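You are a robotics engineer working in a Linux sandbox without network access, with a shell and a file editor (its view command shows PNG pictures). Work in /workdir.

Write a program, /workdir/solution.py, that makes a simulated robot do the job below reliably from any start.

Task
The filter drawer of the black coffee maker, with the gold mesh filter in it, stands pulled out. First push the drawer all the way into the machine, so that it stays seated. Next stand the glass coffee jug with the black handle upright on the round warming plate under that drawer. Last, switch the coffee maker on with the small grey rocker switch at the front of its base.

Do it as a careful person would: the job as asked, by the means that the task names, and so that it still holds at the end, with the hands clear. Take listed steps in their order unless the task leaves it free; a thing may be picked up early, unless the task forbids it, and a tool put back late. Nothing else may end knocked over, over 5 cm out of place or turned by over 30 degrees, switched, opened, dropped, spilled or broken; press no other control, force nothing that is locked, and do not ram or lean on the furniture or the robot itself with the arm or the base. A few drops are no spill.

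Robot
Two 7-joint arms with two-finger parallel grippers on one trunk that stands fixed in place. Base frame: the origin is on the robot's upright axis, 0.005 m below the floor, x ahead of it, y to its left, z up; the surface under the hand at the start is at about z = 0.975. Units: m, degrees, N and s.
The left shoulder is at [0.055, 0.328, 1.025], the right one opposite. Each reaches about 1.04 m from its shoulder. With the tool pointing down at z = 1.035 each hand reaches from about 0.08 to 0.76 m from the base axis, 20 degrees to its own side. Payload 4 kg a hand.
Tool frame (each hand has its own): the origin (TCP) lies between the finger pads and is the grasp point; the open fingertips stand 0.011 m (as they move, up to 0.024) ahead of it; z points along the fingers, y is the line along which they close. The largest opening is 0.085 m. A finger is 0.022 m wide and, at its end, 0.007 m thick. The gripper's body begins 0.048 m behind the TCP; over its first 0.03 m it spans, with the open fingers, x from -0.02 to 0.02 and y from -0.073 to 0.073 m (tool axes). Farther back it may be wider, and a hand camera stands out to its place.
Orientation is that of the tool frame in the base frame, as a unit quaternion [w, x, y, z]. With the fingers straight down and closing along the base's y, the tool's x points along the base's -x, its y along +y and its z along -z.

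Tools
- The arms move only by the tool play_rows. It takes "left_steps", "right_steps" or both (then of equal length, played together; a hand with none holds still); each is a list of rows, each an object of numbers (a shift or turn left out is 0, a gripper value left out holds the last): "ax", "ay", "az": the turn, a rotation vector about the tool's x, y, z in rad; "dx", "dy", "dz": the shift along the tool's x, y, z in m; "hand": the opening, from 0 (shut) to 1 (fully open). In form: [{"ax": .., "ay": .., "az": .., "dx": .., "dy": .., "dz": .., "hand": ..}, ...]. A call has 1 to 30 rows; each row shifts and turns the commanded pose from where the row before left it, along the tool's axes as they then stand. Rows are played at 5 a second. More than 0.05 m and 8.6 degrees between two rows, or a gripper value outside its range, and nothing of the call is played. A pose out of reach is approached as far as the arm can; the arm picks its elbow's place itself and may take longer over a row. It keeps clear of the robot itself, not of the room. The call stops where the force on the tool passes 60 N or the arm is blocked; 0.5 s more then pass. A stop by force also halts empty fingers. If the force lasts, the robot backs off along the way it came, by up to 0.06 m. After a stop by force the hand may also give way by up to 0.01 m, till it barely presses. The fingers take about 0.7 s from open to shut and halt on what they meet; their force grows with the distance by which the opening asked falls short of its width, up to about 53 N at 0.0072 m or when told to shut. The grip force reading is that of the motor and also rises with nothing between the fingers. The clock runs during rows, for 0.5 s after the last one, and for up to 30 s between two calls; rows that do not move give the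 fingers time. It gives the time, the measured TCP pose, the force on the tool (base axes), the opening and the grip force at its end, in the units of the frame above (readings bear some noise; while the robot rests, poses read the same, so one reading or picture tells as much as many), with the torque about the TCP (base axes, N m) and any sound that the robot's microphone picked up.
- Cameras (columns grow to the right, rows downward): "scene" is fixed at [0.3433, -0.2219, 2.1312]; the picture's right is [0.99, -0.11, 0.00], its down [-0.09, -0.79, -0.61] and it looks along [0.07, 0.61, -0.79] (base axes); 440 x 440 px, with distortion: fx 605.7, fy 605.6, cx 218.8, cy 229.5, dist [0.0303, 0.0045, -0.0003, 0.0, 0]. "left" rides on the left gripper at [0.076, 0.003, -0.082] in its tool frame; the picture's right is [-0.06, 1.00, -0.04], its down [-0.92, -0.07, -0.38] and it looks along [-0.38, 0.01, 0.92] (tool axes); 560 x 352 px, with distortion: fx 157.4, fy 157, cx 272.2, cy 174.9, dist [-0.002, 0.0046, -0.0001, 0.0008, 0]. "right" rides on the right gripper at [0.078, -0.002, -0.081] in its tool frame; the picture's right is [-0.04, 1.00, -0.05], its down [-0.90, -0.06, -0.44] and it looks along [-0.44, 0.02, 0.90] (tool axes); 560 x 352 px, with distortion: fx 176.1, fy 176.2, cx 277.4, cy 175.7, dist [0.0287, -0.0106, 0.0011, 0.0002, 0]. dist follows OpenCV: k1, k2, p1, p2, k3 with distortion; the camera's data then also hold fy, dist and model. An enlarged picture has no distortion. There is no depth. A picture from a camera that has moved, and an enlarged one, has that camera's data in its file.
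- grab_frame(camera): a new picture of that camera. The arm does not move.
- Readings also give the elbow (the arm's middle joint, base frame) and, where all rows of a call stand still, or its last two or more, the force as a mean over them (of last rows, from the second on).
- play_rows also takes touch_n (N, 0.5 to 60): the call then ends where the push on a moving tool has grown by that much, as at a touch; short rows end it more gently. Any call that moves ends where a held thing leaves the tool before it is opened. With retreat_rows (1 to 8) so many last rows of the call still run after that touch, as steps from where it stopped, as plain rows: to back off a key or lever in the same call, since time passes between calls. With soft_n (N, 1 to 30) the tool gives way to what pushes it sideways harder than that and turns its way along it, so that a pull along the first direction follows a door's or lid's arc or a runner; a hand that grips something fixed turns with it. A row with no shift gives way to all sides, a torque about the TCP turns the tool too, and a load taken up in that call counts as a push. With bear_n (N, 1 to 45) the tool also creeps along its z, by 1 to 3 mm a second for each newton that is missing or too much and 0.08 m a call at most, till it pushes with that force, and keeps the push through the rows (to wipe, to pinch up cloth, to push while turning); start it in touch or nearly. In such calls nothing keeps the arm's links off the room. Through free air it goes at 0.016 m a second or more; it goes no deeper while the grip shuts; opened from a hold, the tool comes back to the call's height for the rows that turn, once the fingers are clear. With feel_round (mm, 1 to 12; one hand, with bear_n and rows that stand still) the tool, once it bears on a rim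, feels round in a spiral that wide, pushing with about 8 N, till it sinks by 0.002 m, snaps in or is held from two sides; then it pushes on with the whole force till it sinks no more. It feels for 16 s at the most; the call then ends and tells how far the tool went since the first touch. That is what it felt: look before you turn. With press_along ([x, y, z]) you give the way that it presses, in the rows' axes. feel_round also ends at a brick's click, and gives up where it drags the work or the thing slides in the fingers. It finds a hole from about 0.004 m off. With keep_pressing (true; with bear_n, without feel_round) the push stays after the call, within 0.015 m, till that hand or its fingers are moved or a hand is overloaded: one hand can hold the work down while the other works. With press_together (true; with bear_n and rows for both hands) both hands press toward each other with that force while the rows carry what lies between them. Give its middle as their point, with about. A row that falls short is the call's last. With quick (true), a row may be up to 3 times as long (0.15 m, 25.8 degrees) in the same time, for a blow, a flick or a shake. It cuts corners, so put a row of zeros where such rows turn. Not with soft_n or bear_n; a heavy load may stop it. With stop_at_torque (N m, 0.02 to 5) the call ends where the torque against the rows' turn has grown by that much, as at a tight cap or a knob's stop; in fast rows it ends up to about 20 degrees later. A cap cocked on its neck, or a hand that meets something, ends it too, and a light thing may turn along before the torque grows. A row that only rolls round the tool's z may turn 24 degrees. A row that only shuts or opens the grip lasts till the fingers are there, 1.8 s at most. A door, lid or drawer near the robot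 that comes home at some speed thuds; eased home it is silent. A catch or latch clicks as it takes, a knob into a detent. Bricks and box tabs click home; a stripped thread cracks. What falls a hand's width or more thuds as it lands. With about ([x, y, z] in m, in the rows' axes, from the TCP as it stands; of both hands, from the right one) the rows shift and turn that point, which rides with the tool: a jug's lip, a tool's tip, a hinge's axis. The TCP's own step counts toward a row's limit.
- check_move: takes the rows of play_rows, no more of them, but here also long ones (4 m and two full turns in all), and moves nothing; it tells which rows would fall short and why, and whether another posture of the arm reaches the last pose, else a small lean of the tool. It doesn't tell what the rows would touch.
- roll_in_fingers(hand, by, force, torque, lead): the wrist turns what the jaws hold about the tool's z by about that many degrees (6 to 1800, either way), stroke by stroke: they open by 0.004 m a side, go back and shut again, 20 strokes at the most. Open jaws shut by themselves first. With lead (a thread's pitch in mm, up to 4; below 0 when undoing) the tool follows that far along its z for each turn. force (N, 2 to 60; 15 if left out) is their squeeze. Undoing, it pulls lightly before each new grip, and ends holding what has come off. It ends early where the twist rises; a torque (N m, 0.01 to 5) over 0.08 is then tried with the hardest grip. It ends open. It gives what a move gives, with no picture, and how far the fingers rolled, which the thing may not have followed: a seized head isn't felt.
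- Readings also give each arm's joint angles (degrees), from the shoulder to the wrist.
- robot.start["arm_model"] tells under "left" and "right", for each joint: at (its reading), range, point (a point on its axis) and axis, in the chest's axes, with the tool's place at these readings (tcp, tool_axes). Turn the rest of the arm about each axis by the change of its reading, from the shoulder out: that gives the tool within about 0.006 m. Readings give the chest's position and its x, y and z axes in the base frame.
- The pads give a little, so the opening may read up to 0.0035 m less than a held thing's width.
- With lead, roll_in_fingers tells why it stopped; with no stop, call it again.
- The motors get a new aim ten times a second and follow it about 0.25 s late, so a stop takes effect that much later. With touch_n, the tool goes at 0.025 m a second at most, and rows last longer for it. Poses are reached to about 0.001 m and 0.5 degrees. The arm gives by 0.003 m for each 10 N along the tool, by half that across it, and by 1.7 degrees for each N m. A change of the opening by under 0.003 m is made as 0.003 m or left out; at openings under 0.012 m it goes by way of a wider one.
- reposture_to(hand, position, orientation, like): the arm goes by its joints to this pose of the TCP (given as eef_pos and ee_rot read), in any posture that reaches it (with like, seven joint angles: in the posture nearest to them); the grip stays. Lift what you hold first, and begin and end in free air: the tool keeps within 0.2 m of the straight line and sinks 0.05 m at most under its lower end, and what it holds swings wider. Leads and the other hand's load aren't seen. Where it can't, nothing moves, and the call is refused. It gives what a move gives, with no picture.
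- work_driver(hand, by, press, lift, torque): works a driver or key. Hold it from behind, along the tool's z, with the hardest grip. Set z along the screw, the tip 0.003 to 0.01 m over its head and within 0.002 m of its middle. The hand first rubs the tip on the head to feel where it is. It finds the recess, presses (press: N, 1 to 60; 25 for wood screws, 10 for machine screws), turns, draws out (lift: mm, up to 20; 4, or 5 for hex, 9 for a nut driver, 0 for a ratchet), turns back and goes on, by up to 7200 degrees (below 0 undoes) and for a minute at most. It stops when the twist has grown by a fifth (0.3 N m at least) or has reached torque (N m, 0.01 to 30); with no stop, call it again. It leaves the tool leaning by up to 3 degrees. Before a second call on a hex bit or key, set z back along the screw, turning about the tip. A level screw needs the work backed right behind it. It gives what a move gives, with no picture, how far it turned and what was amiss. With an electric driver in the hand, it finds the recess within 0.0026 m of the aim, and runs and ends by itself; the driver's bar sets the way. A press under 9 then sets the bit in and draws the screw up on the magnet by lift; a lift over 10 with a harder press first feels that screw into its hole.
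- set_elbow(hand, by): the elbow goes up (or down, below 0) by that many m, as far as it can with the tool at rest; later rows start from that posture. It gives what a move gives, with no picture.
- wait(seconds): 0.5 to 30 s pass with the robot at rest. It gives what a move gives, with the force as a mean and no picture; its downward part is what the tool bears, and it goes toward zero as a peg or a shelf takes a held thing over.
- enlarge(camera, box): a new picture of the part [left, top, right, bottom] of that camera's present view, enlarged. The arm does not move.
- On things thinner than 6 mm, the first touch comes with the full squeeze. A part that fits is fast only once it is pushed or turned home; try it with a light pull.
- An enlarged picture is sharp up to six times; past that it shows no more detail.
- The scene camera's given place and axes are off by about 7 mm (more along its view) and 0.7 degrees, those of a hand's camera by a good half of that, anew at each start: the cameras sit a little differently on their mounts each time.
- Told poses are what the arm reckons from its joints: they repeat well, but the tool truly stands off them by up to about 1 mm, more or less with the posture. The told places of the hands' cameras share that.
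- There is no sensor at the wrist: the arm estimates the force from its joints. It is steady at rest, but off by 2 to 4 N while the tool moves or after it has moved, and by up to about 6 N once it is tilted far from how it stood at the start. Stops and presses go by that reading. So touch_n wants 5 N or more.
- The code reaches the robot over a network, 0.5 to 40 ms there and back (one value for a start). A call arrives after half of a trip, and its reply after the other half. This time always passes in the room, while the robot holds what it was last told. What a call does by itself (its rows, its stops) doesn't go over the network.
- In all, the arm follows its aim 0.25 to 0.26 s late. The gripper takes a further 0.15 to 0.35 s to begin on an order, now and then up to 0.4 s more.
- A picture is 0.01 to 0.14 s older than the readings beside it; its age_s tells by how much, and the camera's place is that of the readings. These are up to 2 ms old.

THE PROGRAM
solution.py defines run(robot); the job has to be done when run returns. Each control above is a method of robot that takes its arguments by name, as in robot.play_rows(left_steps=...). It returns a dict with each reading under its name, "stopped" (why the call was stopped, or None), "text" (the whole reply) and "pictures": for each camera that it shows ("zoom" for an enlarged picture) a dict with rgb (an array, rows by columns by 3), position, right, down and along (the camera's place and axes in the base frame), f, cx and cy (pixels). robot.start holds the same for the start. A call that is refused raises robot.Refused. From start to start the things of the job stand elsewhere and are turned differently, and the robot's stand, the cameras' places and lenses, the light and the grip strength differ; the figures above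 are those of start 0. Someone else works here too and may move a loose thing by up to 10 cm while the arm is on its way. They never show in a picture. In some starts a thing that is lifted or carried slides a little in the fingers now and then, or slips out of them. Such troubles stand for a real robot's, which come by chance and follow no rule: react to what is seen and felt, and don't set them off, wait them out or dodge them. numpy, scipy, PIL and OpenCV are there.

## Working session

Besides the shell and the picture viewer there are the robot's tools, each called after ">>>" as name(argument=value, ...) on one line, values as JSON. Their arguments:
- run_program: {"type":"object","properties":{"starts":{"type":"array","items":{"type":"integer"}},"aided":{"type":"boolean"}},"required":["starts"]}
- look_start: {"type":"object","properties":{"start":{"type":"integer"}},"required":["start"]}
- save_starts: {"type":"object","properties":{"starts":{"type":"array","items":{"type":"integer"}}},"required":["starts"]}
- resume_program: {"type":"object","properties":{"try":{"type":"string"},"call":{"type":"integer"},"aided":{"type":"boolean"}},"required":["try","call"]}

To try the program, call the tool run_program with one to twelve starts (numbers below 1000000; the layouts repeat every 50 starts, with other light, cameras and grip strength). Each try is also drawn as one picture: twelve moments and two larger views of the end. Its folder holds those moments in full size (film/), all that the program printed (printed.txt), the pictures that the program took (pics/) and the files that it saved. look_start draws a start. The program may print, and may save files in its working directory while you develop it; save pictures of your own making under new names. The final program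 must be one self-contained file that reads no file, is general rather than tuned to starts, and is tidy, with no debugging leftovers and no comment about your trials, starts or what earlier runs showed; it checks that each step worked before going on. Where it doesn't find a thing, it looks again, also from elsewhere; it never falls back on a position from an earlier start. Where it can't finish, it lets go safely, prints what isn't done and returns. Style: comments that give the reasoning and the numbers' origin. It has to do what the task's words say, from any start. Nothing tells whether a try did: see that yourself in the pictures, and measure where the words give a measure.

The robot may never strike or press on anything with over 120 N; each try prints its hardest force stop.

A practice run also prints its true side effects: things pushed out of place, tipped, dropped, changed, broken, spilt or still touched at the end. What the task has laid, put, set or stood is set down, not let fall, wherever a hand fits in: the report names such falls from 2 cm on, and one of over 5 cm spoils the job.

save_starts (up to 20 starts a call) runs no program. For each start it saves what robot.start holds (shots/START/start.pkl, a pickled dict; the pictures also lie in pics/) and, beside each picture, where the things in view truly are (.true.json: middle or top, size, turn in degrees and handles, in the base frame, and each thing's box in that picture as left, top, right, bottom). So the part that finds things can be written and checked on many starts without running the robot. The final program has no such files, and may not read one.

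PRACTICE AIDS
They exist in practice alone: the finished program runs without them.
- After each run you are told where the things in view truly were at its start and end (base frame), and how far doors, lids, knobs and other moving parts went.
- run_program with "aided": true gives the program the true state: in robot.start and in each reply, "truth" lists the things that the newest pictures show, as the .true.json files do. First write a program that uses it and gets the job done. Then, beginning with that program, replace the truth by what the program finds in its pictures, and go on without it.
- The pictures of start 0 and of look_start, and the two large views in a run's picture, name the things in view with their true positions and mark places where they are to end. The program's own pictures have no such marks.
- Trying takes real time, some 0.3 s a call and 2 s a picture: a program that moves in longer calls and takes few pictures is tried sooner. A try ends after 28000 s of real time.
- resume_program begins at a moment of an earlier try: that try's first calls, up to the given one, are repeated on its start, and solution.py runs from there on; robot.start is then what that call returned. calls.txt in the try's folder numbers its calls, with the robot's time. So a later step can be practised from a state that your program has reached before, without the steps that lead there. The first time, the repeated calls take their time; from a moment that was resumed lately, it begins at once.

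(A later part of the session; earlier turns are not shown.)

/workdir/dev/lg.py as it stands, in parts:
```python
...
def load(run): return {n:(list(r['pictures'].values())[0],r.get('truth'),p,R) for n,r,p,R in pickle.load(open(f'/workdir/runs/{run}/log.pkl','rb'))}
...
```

>>> run_program(starts=[25,84,34], aided=true)

```text
start 25: the program ran to its end; ended at 45 s after 31 calls; force stops 0; side effects: none; picture: runs/009_start25/film.png
truly, at the start (base frame, m): filter drawer middle [0.587, 0.423, 1.221], slid to 0.1156 (shut 0.0, open 0.131); coffee carafe middle [0.488, 0.422, 1.042], turned -98.0 degrees; coffee maker switch middle [0.633, 0.423, 0.989], turned to -12.0 degrees (shut -12.0, open 12.0); floral pot lid middle [0.504, 0.121, 1.074], turned -90.0 degrees; mesh coffee filter middle [0.609, 0.423, 1.237], turned -90.0 degrees; glass turntable plate middle [0.521, -0.119, 1.04], turned -90.0 degrees; dishwasher latch middle [0.326, -0.348, 0.85], slid to 0.0 (shut 0.0, open 0.058); glass turntable plate middle [0.521, -0.115, 1.028], turned -90.0 degrees; plastic bowl lid middle [0.709, -0.406, 1.108], turned 90.0 degrees; stemless wine glass middle [0.704, -0.283, 1.03], turned -90.0 degrees; water tank middle [0.73, 0.301, 1.11], turned -90.0 degrees; baking sheet middle [0.52, -0.018, 1.009], turned -88.0 degrees; dish rack middle [0.689, -0.523, 1.046], turned -90.0 degrees; drying mat middle [0.546, -0.037, 0.971], turned -90.0 degrees; baking sheet middle [0.52, -0.014, 0.997], turned -90.0 degrees; baking sheet middle [0.52, -0.01, 0.985], turned -92.0 degrees
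truly, at the end (base frame, m): filter drawer middle [0.702, 0.423, 1.221], slid to 0.0004 (shut 0.0, open 0.131); coffee carafe middle [0.487, 0.421, 1.042], turned -160.0 degrees; coffee maker switch middle [0.633, 0.423, 0.989], turned to -12.0 degrees (shut -12.0, open 12.0); floral pot lid middle [0.504, 0.121, 1.074], turned -90.0 degrees; glass turntable plate middle [0.521, -0.119, 1.04], turned -90.0 degrees; water tank middle [0.73, 0.301, 1.11], turned -90.0 degrees; dishwasher latch middle [0.326, -0.348, 0.85], slid to 0.0 (shut 0.0, open 0.058); glass turntable plate middle [0.521, -0.115, 1.028], turned -90.0 degrees; coffee maker middle [0.762, 0.385, 1.147], turned -90.0 degrees; plastic bowl lid middle [0.709, -0.406, 1.108], turned 90.0 degrees; stemless wine glass middle [0.704, -0.283, 1.03], turned -90.0 degrees; baking sheet middle [0.52, -0.018, 1.009], turned -88.0 degrees; dish rack middle [0.689, -0.523, 1.046], turned -90.0 degrees; drying mat middle [0.546, -0.037, 0.971], turned -90.0 degrees; baking sheet middle [0.52, -0.014, 0.997], turned -90.0 degrees; baking sheet middle [0.52, -0.01, 0.985], turned -92.0 degrees
truly, parts that move: filter drawer slides from 0 (shut) to 131 (open) mm: 115.6 at the start, 0.4 to 115.6 on the way, 0.4 at the end; coffee maker switch turns from -12 (shut) to 12 (open) degrees: -12 at the start, -12 to -12 on the way, -12 at the end; dishwasher latch slides from 0 (shut) to 58 (open) mm: 0 at the start, 0 to 0 on the way, 0 at the end; towel drawer slides from 0 (shut) to 399 (open) mm: 0 at the start, 0 to 0 on the way, 0 at the end
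d0.012 shut tilt 0 yaw -96.0 foot 0.000 F [-0.  0. -1.] 0.0048 
 lift tilt 9 yaw -96.0 foot -0.002 F [ 1. -0. -4.] 0.0037 
 turn tilt 8 yaw -116.0 foot 0.003 F [ 0.  1. -4.] 0.0037 
 open tilt 0 yaw -116.0 foot 0.000 F [-0. -1. -2.] 0.034 
d0.022 shut tilt 0 yaw -118.0 foot 0.000 F [ 1. -1.  0.] 0.0067 
 lift tilt 3 yaw -119.0 foot 0.011 F [ 1.  1. -4.] 0.0063 
 turn tilt 2 yaw -138.0 foot 0.014 F [-0.  0. -4.] 0.0063 
 open tilt 0 yaw -139.0 foot 0.000 F [ 2. -0. -0.] 0.034 
d0.033 shut tilt 0 yaw -139.0 foot -0.001 F [ 1.  0. -1.] 0.01 
 lift tilt 5 yaw -139.0 foot 0.014 F [ 2. -0. -5.] 0.0089 
 turn tilt 5 yaw -159.0 foot 0.015 F [ 1. -0. -3.] 0.0089 
 open tilt 0 yaw -160.0 foot 0.000 F [ 1.  1. -1.] 0.0344

start 84: the program ran to its end; ended at 44 s after 31 calls; force stops 0; side effects: none; picture: runs/009_start84/film.png
truly, at the start (base frame, m): filter drawer middle [0.569, 0.48, 1.091], slid to 0.1167 (shut 0.0, open 0.119); coffee carafe middle [0.46, 0.43, 0.929], turned -96.0 degrees; warming plate top [0.708, 0.494, 0.9], turned -85.0 degrees; coffee maker switch middle [0.623, 0.486, 0.881], turned to -12.0 degrees (shut -12.0, open 12.0); mesh coffee filter middle [0.589, 0.482, 1.105], turned -85.0 degrees; glass turntable plate middle [0.565, -0.012, 0.927], turned -85.0 degrees; glass turntable plate middle [0.565, -0.008, 0.917], turned -85.0 degrees; floral pot lid middle [0.53, 0.204, 0.961], turned -85.0 degrees; baking sheet middle [0.557, 0.079, 0.9], turned -83.0 degrees; baking sheet middle [0.556, 0.082, 0.888], turned -85.0 degrees; baking sheet middle [0.556, 0.086, 0.877], turned -87.0 degrees; drying mat middle [0.582, 0.063, 0.864], turned -85.0 degrees
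truly, at the end (base frame, m): filter drawer middle [0.685, 0.492, 1.091], slid to 0.0 (shut 0.0, open 0.119); coffee carafe middle [0.546, 0.434, 0.929], turned -157.0 degrees; warming plate top [0.708, 0.494, 0.9], turned -85.0 degrees; coffee maker switch middle [0.623, 0.486, 0.881], turned to -12.0 degrees (shut -12.0, open 12.0); water tank middle [0.72, 0.384, 0.99], turned -85.0 degrees; floral pot lid middle [0.53, 0.204, 0.961], turned -85.0 degrees; mesh coffee filter middle [0.705, 0.494, 1.105], turned -85.0 degrees; coffee maker middle [0.742, 0.463, 1.024], turned -85.0 degrees; little wooden sign middle [0.775, 0.251, 0.946], turned -85.0 degrees; vase of yellow flowers middle [0.85, 0.261, 1.003], turned -85.0 degrees; baking sheet middle [0.557, 0.079, 0.9], turned -83.0 degrees; baking sheet middle [0.556, 0.082, 0.888], turned -85.0 degrees; baking sheet middle [0.556, 0.086, 0.877], turned -87.0 degrees; glass turntable plate middle [0.565, -0.012, 0.927], turned -85.0 degrees; glass turntable plate middle [0.565, -0.008, 0.917], turned -85.0 degrees; drying mat middle [0.582, 0.063, 0.864], turned -85.0 degrees
truly, parts that move: filter drawer slides from 0 (shut) to 119 (open) mm: 116.7 at the start, -0 to 116.7 on the way, 0 at the end; coffee maker switch turns from -12 (shut) to 12 (open) degrees: -12 at the start, -12 to -12 on the way, -12 at the end; towel drawer slides from 0 (shut) to 361 (open) mm: 0 at the start, 0 to 0 on the way, 0 at the end
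d0.012 shut tilt 0 yaw -96.0 foot 0.000 F [-0.  0.  0.] 0.0044 
 lift tilt 9 yaw -95.0 foot 0.003 F [-0. -1. -5.] 0.0032 
 turn tilt 9 yaw -116.0 foot 0.004 F [ 1. -2. -3.] 0.0032 
 open tilt 0 yaw -116.0 foot 0.000 F [-0.  1.  1.] 0.034 
d0.022 shut tilt 0 yaw -116.0 foot 0.000 F [ 0. -0.  0.] 0.0067 
 lift tilt 0 yaw -117.0 foot 0.019 F [-0.  0. -4.] 0.0067 
 turn tilt 1 yaw -137.0 foot 0.017 F [ 2. -0. -1.] 0.0067 
 open tilt 0 yaw -137.0 foot 0.000 F [2. 0. 1.] 0.0344 
d0.033 shut tilt 6 yaw -137.0 foot -0.003 F [-0.  0.  2.] 0.0084 
 lift tilt 6 yaw -137.0 foot 0.013 F [-1.  2. -4.] 0.0084 
 turn tilt 6 yaw -157.0 foot 0.014 F [ 1. -0. -3.] 0.0084 
 open tilt 0 yaw -157.0 foot 0.000 F [ 1. -0.  1.] 0.034

start 34: the program ran to its end; ended at 44 s after 31 calls; force stops 1, the hardest at 74 N; side effects: none; picture: runs/009_start34/film.png
truly, at the start (base frame, m): filter drawer middle [0.569, 0.481, 1.091], slid to 0.1167 (shut 0.0, open 0.119); coffee carafe middle [0.46, 0.43, 0.929], turned -96.0 degrees; warming plate top [0.708, 0.494, 0.9], turned -85.0 degrees; coffee maker switch middle [0.622, 0.486, 0.881], turned to -12.0 degrees (shut -12.0, open 12.0); mesh coffee filter middle [0.589, 0.482, 1.105], turned -85.0 degrees; glass turntable plate middle [0.565, -0.012, 0.927], turned -85.0 degrees; glass turntable plate middle [0.565, -0.008, 0.917], turned -85.0 degrees; floral pot lid middle [0.53, 0.204, 0.961], turned -85.0 degrees; baking sheet middle [0.557, 0.079, 0.9], turned -83.0 degrees; baking sheet middle [0.556, 0.083, 0.888], turned -85.0 degrees; baking sheet middle [0.556, 0.086, 0.877], turned -87.0 degrees; drying mat middle [0.582, 0.064, 0.864], turned -85.0 degrees
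truly, at the end (base frame, m): filter drawer middle [0.685, 0.492, 1.091], slid to 0.0 (shut 0.0, open 0.119); coffee carafe middle [0.461, 0.434, 0.929], turned -158.0 degrees; warming plate top [0.708, 0.494, 0.9], turned -85.0 degrees; coffee maker switch middle [0.623, 0.486, 0.881], turned to -12.0 degrees (shut -12.0, open 12.0); floral pot lid middle [0.53, 0.204, 0.961], turned -85.0 degrees; water tank middle [0.72, 0.384, 0.99], turned -85.0 degrees; mesh coffee filter middle [0.705, 0.494, 1.105], turned -85.0 degrees; coffee maker middle [0.742, 0.463, 1.024], turned -85.0 degrees; glass turntable plate middle [0.565, -0.012, 0.927], turned -85.0 degrees; baking sheet middle [0.557, 0.079, 0.9], turned -83.0 degrees; baking sheet middle [0.556, 0.083, 0.888], turned -85.0 degrees; baking sheet middle [0.556, 0.086, 0.877], turned -87.0 degrees; glass turntable plate middle [0.565, -0.008, 0.917], turned -85.0 degrees; little wooden sign middle [0.775, 0.251, 0.946], turned -85.0 degrees; towel drawer middle [0.532, 0.316, 0.675], slid to 0.0 (shut 0.0, open 0.361); drying mat middle [0.582, 0.064, 0.864], turned -85.0 degrees
truly, parts that move: filter drawer slides from 0 (shut) to 119 (open) mm: 116.7 at the start, -0 to 116.7 on the way, 0 at the end; coffee maker switch turns from -12 (shut) to 12 (open) degrees: -12 at the start, -12 to -12 on the way, -12 at the end; towel drawer slides from 0 (shut) to 361 (open) mm: 0 at the start, 0 to 0 on the way, 0 at the end
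d0.012 shut tilt 1 yaw -96.0 foot 0.000 F [1. 1. 4.] 0.0043 
 lift tilt 8 yaw -96.0 foot 0.000 F [ 0. -1. -3.] 0.0032 
 turn tilt 7 yaw -115.0 foot 0.005 F [ 2.  0. -4.] 0.0032 
 open tilt 0 yaw -112.0 foot 0.000 F [ 1. -1.  0.] 0.034 
d0.022 shut tilt 0 yaw -114.0 foot 0.000 F [ 0. -1. -0.] 0.0072 
 lift tilt 0 yaw -117.0 foot 0.000 F [ 0. -0. -1.] 0.0067 
 turn tilt 0 yaw -135.0 foot 0.000 F [ 2. -1.  3.] 0.0056 
 open tilt 0 yaw -138.0 foot 0.000 F [ 0.  1. -1.] 0.034 stopped in row 1 (left hand): the force on the tool passed its limit at 74 N (the readings are from after the stop); the commanded pose is now the measured one
d0.033 shut tilt 6 yaw -138.0 foot -0.003 F [-0. -0.  0.] 0.0084 
 lift tilt 6 yaw -138.0 foot 0.015 F [ 0. -2. -4.] 0.0084 
 turn tilt 7 yaw -158.0 foot 0.013 F [ 2. -1. -3.] 0.0084 
 open tilt 0 yaw -158.0 foot 0.000 F [ 0. -0.  0.] 0.0336
```

```bash
cd /workdir && ls && ls dev runs | head -80 && cat dev/base0.py && cat dev/kin0.py && cat dev/tab.py && cat dev/lg.py && cat dev/ortho.py && cat dev/sheet.py
```

```text
dev
pics
runs
shots
solution.py
start0
dev:
base0.py
kin0.py
lg.py
ortho.py
sheet.py
sheet0.png
sheet1.png
sheetL0.png
tab.py
v.png
v1.png

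runs:
002_start1
004_start25
005_start0
006_start25
007_start125
007_start23
007_start25
007_start34
007_start75
007_start84
008_start50
009_start25
009_start34
009_start84
import numpy as np, cv2, pickle, os, sys, time
from scipy.spatial.transform import Rotation as Rot
np.set_printoptions(precision=4,suppress=True,linewidth=200)
def Rz(a): return Rot.from_euler('z',a,degrees=True).as_matrix()
def Ry(a): return Rot.from_euler('y',a,degrees=True).as_matrix()
def tool(yaw,pitch,roll=0): return Rz(yaw)@Ry(90+pitch)@Rz(roll)
class Arm:
    def __init__(s,robot,side): s.r=robot; s.side=side; s.last=robot.start; s.log=[]
    def get(s,k): return np.array(s.last[s.side+'_'+k],float)
    @property
    def p(s): return s.get('eef_pos')
    @property
    def R(s): return Rot.from_quat(s.get('ee_rot'),scalar_first=True).as_matrix()
    def move(s,p,R=None,hand=None,step=0.04,**kw):
        p0,R0=s.p,s.R
        if R is None: R=R0
        rv=Rot.from_matrix(R0.T@R).as_rotvec()
        n=int(max(1,np.ceil(np.linalg.norm(p-p0)/step),np.ceil(np.degrees(np.linalg.norm(rv))/8)))
        rows=[]
        for i in range(n):
            Ri=R0@Rot.from_rotvec(rv*i/n).as_matrix()
            d=Ri.T@(p-p0)/n
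            row=dict(zip(('dx','dy','dz','ax','ay','az'),map(float,np.r_[d,rv/n])))
            if hand is not None: row['hand']=hand
            rows.append(row)
        for i in range(0,n,30):
            s.last=s.r.play_rows(**{s.side+'_steps':rows[i:i+30]},**kw)
            if s.last['stopped']: break
        print('move',p,'->',s.p,'rot err %.1f'%np.degrees(Rot.from_matrix(R.T@s.R).magnitude()),s.get('joint angles'),'F',s.get('contact_force'),'w',s.get('gripper_width'),s.last['stopped'])
        return s.last
    def shot(s,name,cam=None,box=None):
        cam=cam or s.side
        r=s.r.enlarge(camera=cam,box=box) if box else s.r.grab_frame(camera=cam)
        s.log.append((name,r,s.p,s.R)); return r
def frame(truth):
    T={t['name']:t for t in (truth['things'] if isinstance(truth,dict) else truth)}
    dr=T['filter drawer'];c=T['coffee carafe']
    a=-np.array(dr['axis']);a/=np.linalg.norm(a); k=dr['shut_open'][1]/0.133
    o=np.array(dr['handles'][0])+a*(dr['now']+0.108*k); o[2]=c['foot_top_z'][0]
    yaw=np.degrees(np.arctan2(a[1],a[0]))
    return T,o,yaw,k
def project(c,P):
    d=np.atleast_2d(P)-c['position']; z=d@c['along']; x=d@c['right']/z; y=d@c['down']/z
    if 'dist' in c:
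        k1,k2,p1,p2,k3=c['dist']; r2=x*x+y*y; g=1+k1*r2+k2*r2*r2
        x,y=x*g+2*p1*x*y+p2*(r2+2*x*x),y*g+p1*(r2+2*y*y)+2*p2*x*y
    return np.c_[c['f']*x+c['cx'],c.get('fy',c['f'])*y+c['cy']]
def zoom_at(a,name,P,rad,cam=None,full=None):
    cam=cam or a.side
    if cam=='scene': c=a.r.start['pictures']['scene']
    else:
        c0=a.r.start['pictures'][cam]; R0=Rot.from_quat(a.r.start[cam+'_ee_rot'],scalar_first=True).as_matrix(); D=a.R@R0.T
        c=dict(c0); c['position']=a.p+D@(c0['position']-a.r.start[cam+'_eef_pos'])
        for k in ('right','down','along'): c[k]=D@c0[k]
    H,W=c['rgb'].shape[:2]
    uv=project(c,P+rad*np.array([c['right'],-c['right'],c['down'],-c['down']]))
    m=uv.mean(0); s=min(1,max(np.ptp(uv[:,0])/W,np.ptp(uv[:,1])/H,1/6))
    l=np.clip(m[0]-s*W/2,0,W-s*W); t=np.clip(m[1]-s*H/2,0,H-s*H)
    return a.shot(name,cam,[int(l),int(t),int(l+s*W),int(t+s*H)])
def tr(a,*names):
    r=a.r.grab_frame(camera='scene'); T={t['name']:t for t in r['truth']}
    r=a.r.grab_frame(camera=a.side); T.update({t['name']:t for t in r['truth']})
    for n in names: print('   TRUE',{k:v for k,v in T.get(n,{}).items() if k not in('box','size','moves','shut_open')})
    return T
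def jugpose(T,k):
    c=T['coffee carafe']; h=c['yaw']-90; d=Rz(h)[:,0]
    return np.r_[(np.array(c['centre'])-0.0235*k*d)[:2],c['foot_top_z'][0]],h
def heard(r): print([l for l in r['text'].split('\n') if 'heard' in l or ':' not in l])
import numpy as np,pickle,re,sys
from scipy.spatial.transform import Rotation as Rot
np.set_printoptions(precision=3,suppress=True,linewidth=200)
class Kin:
    def __init__(s,m,chest):
        s.q0=np.radians(m['at']); s.lim=np.radians(m['range']); s.P=np.array(m['point'])+chest; s.A=np.array(m['axis']); s.A/=np.linalg.norm(s.A,axis=1)[:,None]
        s.t=np.array(m['tcp'])+chest; s.R=Rot.from_matrix(np.array(m['tool_axes']).T).as_matrix()
    def fk(s,q):
        Rs=Rot.from_rotvec(s.A*(q-s.q0)[:,None]).as_matrix(); R=np.eye(3); t=np.zeros(3); P=[];A=[]
        for i in range(7):
            P.append(R@s.P[i]+t); A.append(R@s.A[i]); t=t+R@(s.P[i]-Rs[i]@s.P[i]); R=R@Rs[i]
        return R@s.t+t,R@s.R,np.array(P),np.array(A)
    def ik(s,q,p,R,W=np.ones(7),it=6):
        for _ in range(it):
            t,Rt,P,A=s.fk(q); e=np.r_[p-t,Rot.from_matrix(R@Rt.T).as_rotvec()]
            J=np.r_[np.cross(A,t-P).T,A.T]*W
            q=np.clip(q+W*(J.T@np.linalg.solve(J@J.T+1e-4*np.eye(6),e)),*s.lim.T)
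        return q
if __name__=='__main__':
  for run,st in (('006_start25',25),('005_start0',0),('004_start25',25)):
    d=pickle.load(open(f'/workdir/shots/{st}/start.pkl','rb')); K=Kin(d['arm_model']['left'],np.array(d['chest position']))
    Q=[K.q0]
    for l in open(f'/workdir/runs/{run}/printed.txt'):
        m=re.match(r'move .*rot err \S+ \[(.*?)\]',l)
        if m:
            q=np.array(m[1].split(),float)
            if q[0]<100: Q.append(np.radians(q))
    for a,b in zip(Q,Q[1:]):
        p0,R0,_,_=K.fk(a); p1,R1,P1,_=K.fk(b)
        if np.linalg.norm(p1-p0)<0.03: continue
        rv=Rot.from_matrix(R0.T@R1).as_rotvec(); q=a
        for t in np.linspace(0,1,20): q=K.ik(q,p0+(p1-p0)*t,R0@Rot.from_rotvec(rv*t).as_matrix())
        print(np.degrees(a).round(0),np.degrees(b).round(0),np.degrees(q-b).round(0),P1[3],K.fk(q)[2][3]-P1[3])
import pickle,json,glob,numpy as np
np.set_printoptions(precision=3,suppress=True,linewidth=200)
def truth(s):
    T={}
    for c in ('scene','left','right'):
        for t in json.load(open(f'/workdir/shots/{s}/pics/000_{c}.true.json'))['things']: T[t['name']]=t
    return T
if __name__=='__main__':
  for s in range(40):
    d=pickle.load(open(f'shots/{s}/start.pkl','rb'))
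    T=truth(s)
    dr=T['filter drawer'];c=T['coffee carafe'];p=T.get('warming plate');sw=T.get('coffee maker switch')
    h=np.array(c['handles'][0])-c['centre']
    a=-np.array(dr['axis']); k=dr['shut_open'][1]/0.133
    R=np.array([a,[-a[1],a[0],0],[0,0,1]])
    hs=np.array(dr['handles'][0])+a*dr['now']; o=hs.copy(); o[2]=c['foot_top_z'][0]
    o+=a*0.108*k
    loc=lambda q:(R@(np.array(q)-o))/k
    print(s,'o',o,'k %.3f yaw %.1f'%(k,np.degrees(np.arctan2(a[1],a[0]))),'now %.3f'%(dr['now']/k),'car',loc(c['centre'])[:2],'%.3f'%(c['size'][2]/k),'h %.0f'%np.degrees(np.arctan2(h[1],h[0])),'sw',loc(sw['handles'][0]) if sw else None,sw and sw['now'],'L',np.round(d['left_eef_pos'],2),'R',np.round(d['right_eef_pos'],2))
import sys,cv2,numpy as np,pickle
def load(run): return {n:(list(r['pictures'].values())[0],r.get('truth'),p,R) for n,r,p,R in pickle.load(open(f'/workdir/runs/{run}/log.pkl','rb'))}
def show(ims,cols,out='/workdir/dev/v.png'):
    H=max(i.shape[0] for i in ims);W=max(i.shape[1] for i in ims)
    S=np.zeros((H*-(-len(ims)//cols),W*cols,3),np.uint8)
    for n,i in enumerate(ims): S[n//cols*H:n//cols*H+i.shape[0],n%cols*W:n%cols*W+i.shape[1]]=i
    cv2.imwrite(out,S)
def bright(c,sc=1,g=0.6):
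    i=(255*(c['rgb'][:,:,::-1]/255.)**g).astype(np.uint8)
    return cv2.resize(i,None,fx=sc,fy=sc,interpolation=cv2.INTER_CUBIC if sc>1 else cv2.INTER_AREA)
def upright(i,c,name=''):
    if c['down'][2]>0: i=i[::-1,::-1].copy()
    cv2.putText(i,name,(3,14),0,0.45,(0,255,255),1); return i
if __name__=='__main__':
    L=load(sys.argv[1]); cols=int(sys.argv[2]); sc=float(sys.argv[3])
    show([upright(bright(L[n][0],sc),L[n][0],n) for n in sys.argv[4:] or L],cols)
import sys; sys.path.insert(0,'/workdir/dev')
from lg import *; from base0 import *
def ortho(c,o,u,v,ur,vr,res=0.00025,name=''):
    us=np.arange(ur[0],ur[1],res); vs=np.arange(vr[1],vr[0],-res)
    U,V=np.meshgrid(us,vs); P=np.array(o)+U[...,None]*np.array(u)+V[...,None]*np.array(v)
    uv=project(c,P.reshape(-1,3)).reshape(*U.shape,2).astype(np.float32)
    i=cv2.remap(bright(c),uv[...,0],uv[...,1],cv2.INTER_CUBIC)
    g=i.copy(); st=0.01 if res<0.0004 else 0.05
    for x in np.arange(np.ceil(ur[0]/st)*st,ur[1],st):
        X=int(round((x-ur[0])/res)); cv2.line(g,(X,0),(X,len(vs)),(0,255,0),1)
    for y in np.arange(np.ceil(vr[0]/st)*st,vr[1],st):
        Y=int(round((vr[1]-y)/res)); cv2.line(g,(0,Y),(len(us),Y),(0,255,0),1)
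    i=cv2.addWeighted(i,0.8,g,0.2,0)
    for x in np.arange(np.ceil(ur[0]/st)*st,ur[1],st): cv2.putText(i,'%d'%round(x*100),(int((x-ur[0])/res)-8,len(vs)-4),0,0.38,(0,255,255),1)
    for y in np.arange(np.ceil(vr[0]/st)*st,vr[1],st): cv2.putText(i,'%d'%round(y*100),(2,int((vr[1]-y)/res)+4),0,0.38,(0,255,255),1)
    cv2.putText(i,name,(30,14),0,0.5,(0,0,255),1)
    return i
import sys,cv2,numpy as np
# sheet.py out cols scale rot files...
out,cols,sc,rot=sys.argv[1],int(sys.argv[2]),float(sys.argv[3]),int(sys.argv[4])
ims=[]
for f in sys.argv[5:]:
    i=cv2.imread(f); i=(255*(i/255.)**0.6).astype(np.uint8)
    if rot and i.shape[0]!=i.shape[1]: i=i[::-1,::-1].copy()
    i=cv2.resize(i,None,fx=sc,fy=sc,interpolation=cv2.INTER_CUBIC if sc>1 else cv2.INTER_AREA)
    cv2.putText(i,'/'.join(f.split('/')[-3::2]),(3,14),0,0.45,(0,255,255),1); ims.append(i)
H=max(i.shape[0] for i in ims);W=max(i.shape[1] for i in ims)
S=np.zeros((H*-(-len(ims)//cols),W*cols,3),np.uint8)
for n,i in enumerate(ims): S[n//cols*H:n//cols*H+i.shape[0],n%cols*W:n%cols*W+i.shape[1]]=i
cv2.imwrite(out,S)
```

View /workdir/start0/pics/000_scene.png

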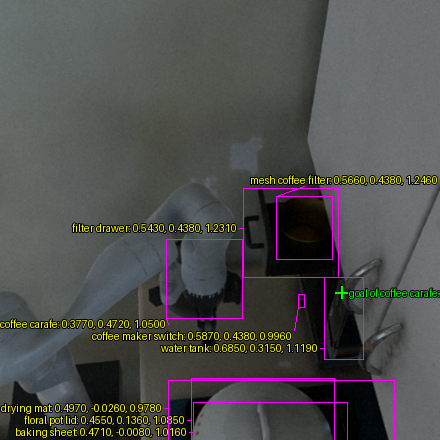

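```bash
cd /workdir && python dev/tab.py | cut -c1-170; python - <<'E'
import sys; sys.path.insert(0,'dev')
from lg import *
for r in ('004_start25','005_start0','006_start25','008_start50'):
    L=load(r); print(r,list(L))
E
python dev/lg.py 005_start0 3 1.0
```

```text
0 o [0.683 0.438 0.975] k 1.000 yaw -0.0 now 0.114 car [-0.306  0.034] 0.149 h -27 sw [-0.1   0.    0.02] -12.0 L [0.37 0.33 1.13] R [ 0.37 -0.34  1.13]
1 o [0.691 0.522 0.849] k 0.880 yaw 4.0 now 0.113 car [-0.274 -0.078] 0.150 h -165 sw [-0.101 -0.     0.02 ] -12.0 L [0.31 0.34 1.2 ] R [0.37 0.07 1.2 ]
2 o [0.767 0.384 0.959] k 0.985 yaw -5.1 now 0.112 car [-0.352 -0.018] 0.149 h 4 sw [-0.101  0.001  0.02 ] -12.0 L [0.37 0.34 1.13] R [ 0.37 -0.34  1.13]
3 o [0.754 0.377 0.866] k 0.902 yaw -5.1 now 0.127 car [-0.353  0.009] 0.149 h 160 sw [-0.101 -0.     0.02 ] -12.0 L [0.3  0.35 1.23] R [0.37 0.04 1.23]
4 o [0.736 0.378 0.988] k 1.015 yaw -5.1 now 0.119 car [-0.346 -0.062] 0.150 h -33 sw [-0.101  0.001  0.02 ] -12.0 L [0.37 0.34 1.13] R [ 0.37 -0.34  1.13]
5 o [0.631 0.52  0.891] k 0.910 yaw 6.3 now 0.128 car [-0.367  0.01 ] 0.149 h 126 sw [-0.1   -0.001  0.02 ] -12.0 L [0.22 0.31 1.25] R [ 0.37 -0.34  1.13]
6 o [0.718 0.481 0.857] k 0.880 yaw 5.1 now 0.122 car [-0.361  0.024] 0.149 h -137 sw [-0.101 -0.     0.02 ] -12.0 L [0.38 0.39 1.21] R [0.38 0.01 1.21]
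7 o [0.786 0.424 0.856] k 0.880 yaw -4.6 now 0.122 car [-0.308 -0.007] 0.150 h -122 sw [-0.101  0.     0.019] -12.0 L [0.25 0.39 1.24] R [0.37 0.04 1.21]
8 o [0.71  0.443 0.987] k 1.008 yaw 0.6 now 0.124 car [-0.222 -0.031] 0.149 h 153 sw [-0.1    0.001  0.02 ] -12.0 L [0.37 0.34 1.13] R [ 0.37 -0.34  1.13]
9 o [0.687 0.512 0.964] k 0.985 yaw 4.0 now 0.121 car [-0.347 -0.005] 0.149 h -81 sw None None L [0.37 0.34 1.13] R [ 0.37 -0.34  1.13]
10 o [0.693 0.422 0.862] k 0.880 yaw 1.7 now 0.117 car [-0.174 -0.   ] 0.150 h -102 sw [-0.1   -0.     0.019] -12.0 L [0.26 0.38 1.22] R [0.38 0.01 1.22]
11 o [0.768 0.449 0.972] k 0.992 yaw -1.7 now 0.122 car [-0.191 -0.062] 0.149 h 7 sw [-0.1   -0.     0.019] -12.0 L [0.37 0.33 1.13] R [ 0.5  -0.34  1.13]
12 o [0.692 0.399 0.857] k 0.880 yaw -0.6 now 0.113 car [-0.342 -0.009] 0.149 h -66 sw [-0.1    0.001  0.019] -12.0 L [0.38 0.39 1.21] R [0.37 0.03 1.21]
13 o [0.775 0.444 0.983] k 1.008 yaw -1.7 now 0.128 car [-0.241  0.008] 0.149 h 14 sw [-0.1   0.    0.02] -12.0 L [0.37 0.34 1.13] R [ 0.37 -0.34  1.13]
14 o [0.744 0.369 0.846] k 0.880 yaw -5.7 now 0.117 car [-0.222  0.022] 0.149 h 16 sw [-0.101 -0.     0.02 ] -12.0 L [0.27 0.37 1.22] R [0.38 0.03 1.2 ]
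15 o [0.663 0.483 0.97 ] k 0.992 yaw 2.9 now 0.128 car [-0.231 -0.013] 0.149 h 140 sw None None L [0.37 0.34 1.13] R [ 0.37 -0.34  1.13]
16 o [0.671 0.499 0.863] k 0.880 yaw 2.9 now 0.128 car [-0.379  0.005] 0.150 h -62 sw [-0.1   -0.001  0.02 ] -12.0 L [0.31 0.34 1.22] R [0.38 0.02 1.22]
17 o [0.704 0.479 0.859] k 0.895 yaw 5.7 now 0.114 car [-0.195 -0.005] 0.149 h 79 sw [-0.101  0.     0.019] -12.0 L [0.31 0.34 1.22] R [0.38 0.01 1.22]
18 o [0.745 0.383 0.978] k 1.000 yaw -6.9 now 0.120 car [-0.283  0.004] 0.150 h 20 sw [-0.099  0.     0.02 ] -12.0 L [0.37 0.34 1.13] R [ 0.37 -0.34  1.13]
19 o [0.702 0.541 0.837] k 0.865 yaw 4.6 now 0.128 car [-0.231  0.011] 0.150 h 122 sw [-0.101  0.001  0.021] -12.0 L [0.33 0.43 1.19] R [0.46 0.02 1.19]
20 o [0.724 0.437 0.866] k 0.895 yaw -0.6 now 0.119 car [-0.232 -0.041] 0.149 h 115 sw [-0.1   0.    0.02] -12.0 L [0.31 0.34 1.22] R [0.38 0.01 1.23]
21 o [0.8   0.388 0.895] k 0.917 yaw -1.1 now 0.117 car [-0.217 -0.017] 0.149 h -19 sw [-0.1   -0.001  0.02 ] -12.0 L [0.32 0.33 1.26] R [ 0.37 -0.34  1.13]
22 o [0.805 0.355 0.894] k 0.910 yaw -3.4 now 0.128 car [-0.35  -0.032] 0.149 h 37 sw [-0.101 -0.001  0.02 ] -12.0 L [0.26 0.38 1.26] R [ 0.37 -0.34  1.13]
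23 o [0.806 0.37  0.878] k 0.895 yaw -2.3 now 0.128 car [-0.32  0.02] 0.150 h 164 sw [-0.1    0.001  0.019] -12.0 L [0.25 0.38 1.24] R [ 0.37 -0.34  1.13]
24 o [0.679 0.44  0.864] k 0.880 yaw -0.6 now 0.123 car [-0.278 -0.055] 0.150 h -101 sw [-0.1    0.     0.019] -12.0 L [0.34 0.43 1.22] R [0.38 0.03 1.22]
25 o [0.727 0.422 0.969] k 0.985 yaw -0.0 now 0.117 car [-0.243  0.   ] 0.149 h 172 sw [-0.099  0.001  0.019] -12.0 L [0.37 0.34 1.13] R [ 0.37 -0.33  1.13]
26 o [0.798 0.4   0.851] k 0.865 yaw -5.1 now 0.115 car [-0.295 -0.009] 0.149 h -95 sw [-0.101 -0.001  0.02 ] -12.0 L [0.26 0.38 1.23] R [0.37 0.04 1.2 ]
27 o [0.756 0.387 0.883] k 0.902 yaw -4.6 now 0.119 car [-0.28  -0.022] 0.150 h 29 sw [-0.101  0.     0.02 ] -12.0 L [0.26 0.38 1.25] R [ 0.5  -0.34  1.13]
28 o [0.764 0.401 0.878] k 0.895 yaw -1.1 now 0.128 car [-0.228 -0.065] 0.150 h -18 sw [-0.1   -0.001  0.02 ] -12.0 L [0.25 0.38 1.24] R [0.38 0.   1.24]
29 o [0.659 0.488 0.892] k 0.910 yaw 5.1 now 0.114 car [-0.224 -0.001] 0.149 h -30 sw [-0.101  0.     0.02 ] -12.0 L [0.22 0.3  1.26] R [ 0.37 -0.34  1.13]
30 o [0.802 0.36  0.884] k 0.910 yaw -5.7 now 0.130 car [-0.372  0.007] 0.148 h 92 sw [-0.102  0.001  0.02 ] -12.0 L [0.31 0.34 1.27] R [ 0.37 -0.34  1.13]
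31 o [0.73  0.427 0.985] k 1.008 yaw -1.1 now 0.125 car [-0.226 -0.022] 0.149 h 101 sw [-0.101 -0.     0.02 ] -12.0 L [0.37 0.34 1.13] R [ 0.37 -0.34  1.13]
32 o [0.661 0.516 0.861] k 0.895 yaw 4.6 now 0.113 car [-0.296 -0.017] 0.150 h -35 sw [-0.101  0.     0.02 ] -12.0 L [0.33 0.43 1.22] R [0.37 0.05 1.22]
33 o [0.778 0.385 0.86 ] k 0.880 yaw -5.8 now 0.123 car [-0.289  0.036] 0.149 h 0 sw [-0.098 -0.     0.02 ] -12.0 L [0.33 0.43 1.22] R [0.38 0.01 1.21]
34 o [0.708 0.493 0.862] k 0.895 yaw 5.1 now 0.130 car [-0.284 -0.046] 0.149 h 174 sw [-0.102 -0.     0.02 ] -12.0 L [0.31 0.45 1.22] R [0.37 0.03 1.22]
35 o [0.673 0.441 0.885] k 0.902 yaw -0.0 now 0.133 car [-0.223 -0.023] 0.150 h 96 sw [-0.1    0.001  0.02 ] -12.0 L [0.26 0.38 1.25] R [ 0.37 -0.34  1.13]
36 o [0.712 0.412 0.884] k 0.917 yaw -2.3 now 0.128 car [-0.341 -0.048] 0.149 h -58 sw [-0.101 -0.     0.02 ] -12.0 L [0.27 0.37 1.25] R [ 0.37 -0.34  1.13]
37 o [ 0.975 -0.234  0.976] k 1.000 yaw -39.3 now 0.128 car [-0.352 -0.01 ] 0.149 h -145 sw [-0.098 -0.001  0.02 ] -12.0 L [0.49 0.23 1.13] R [ 0.37 -0.34  1.13]
38 o [0.715 0.507 0.963] k 0.985 yaw 5.1 now 0.115 car [-0.237  0.053] 0.149 h 173 sw None None L [0.37 0.34 1.13] R [ 0.37 -0.34  1.13]
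39 o [0.659 0.51  0.886] k 0.917 yaw 4.6 now 0.123 car [-0.204  0.037] 0.149 h 69 sw [-0.1   0.    0.02] -12.0 L [0.27 0.38 1.25] R [ 0.37 -0.34  1.13]
004_start25 ['up', 'a', 'b', 'bz', 'sc', 'sc2', 'c', 'd', 'e', 'ez', 'f', 'fz', 'sc3']
005_start0 ['a', 'a_dr', 'a_base', 'a_jug', 's_jug', 's_dr', 's_all', 'r', 'r_hand', 'r_jug', 'r_dr', 'r_base', 'r_all', 'b', 'b_dr', 'b_base', 'p', 'r_push', 'e', 'e_dr', 'e_base', 'r_dr2', 'f', 'f_sw', 'f_base']
006_start25 ['r', 'r_hand', 'pre', 'at', 'shut', 'lift', 'r_lift', 'in1', 'in2', 'r_in', 'out', 'sw0', 'sw0z', 'sw1z', 'r_sw', 'sw2z']
008_start50 ['r', 'r_hand', 'l0', 'l0f', 'r_hand2', 'l1', 'l2', 's', 'r3', 'r_cab', 'l3', 'l3z']
```

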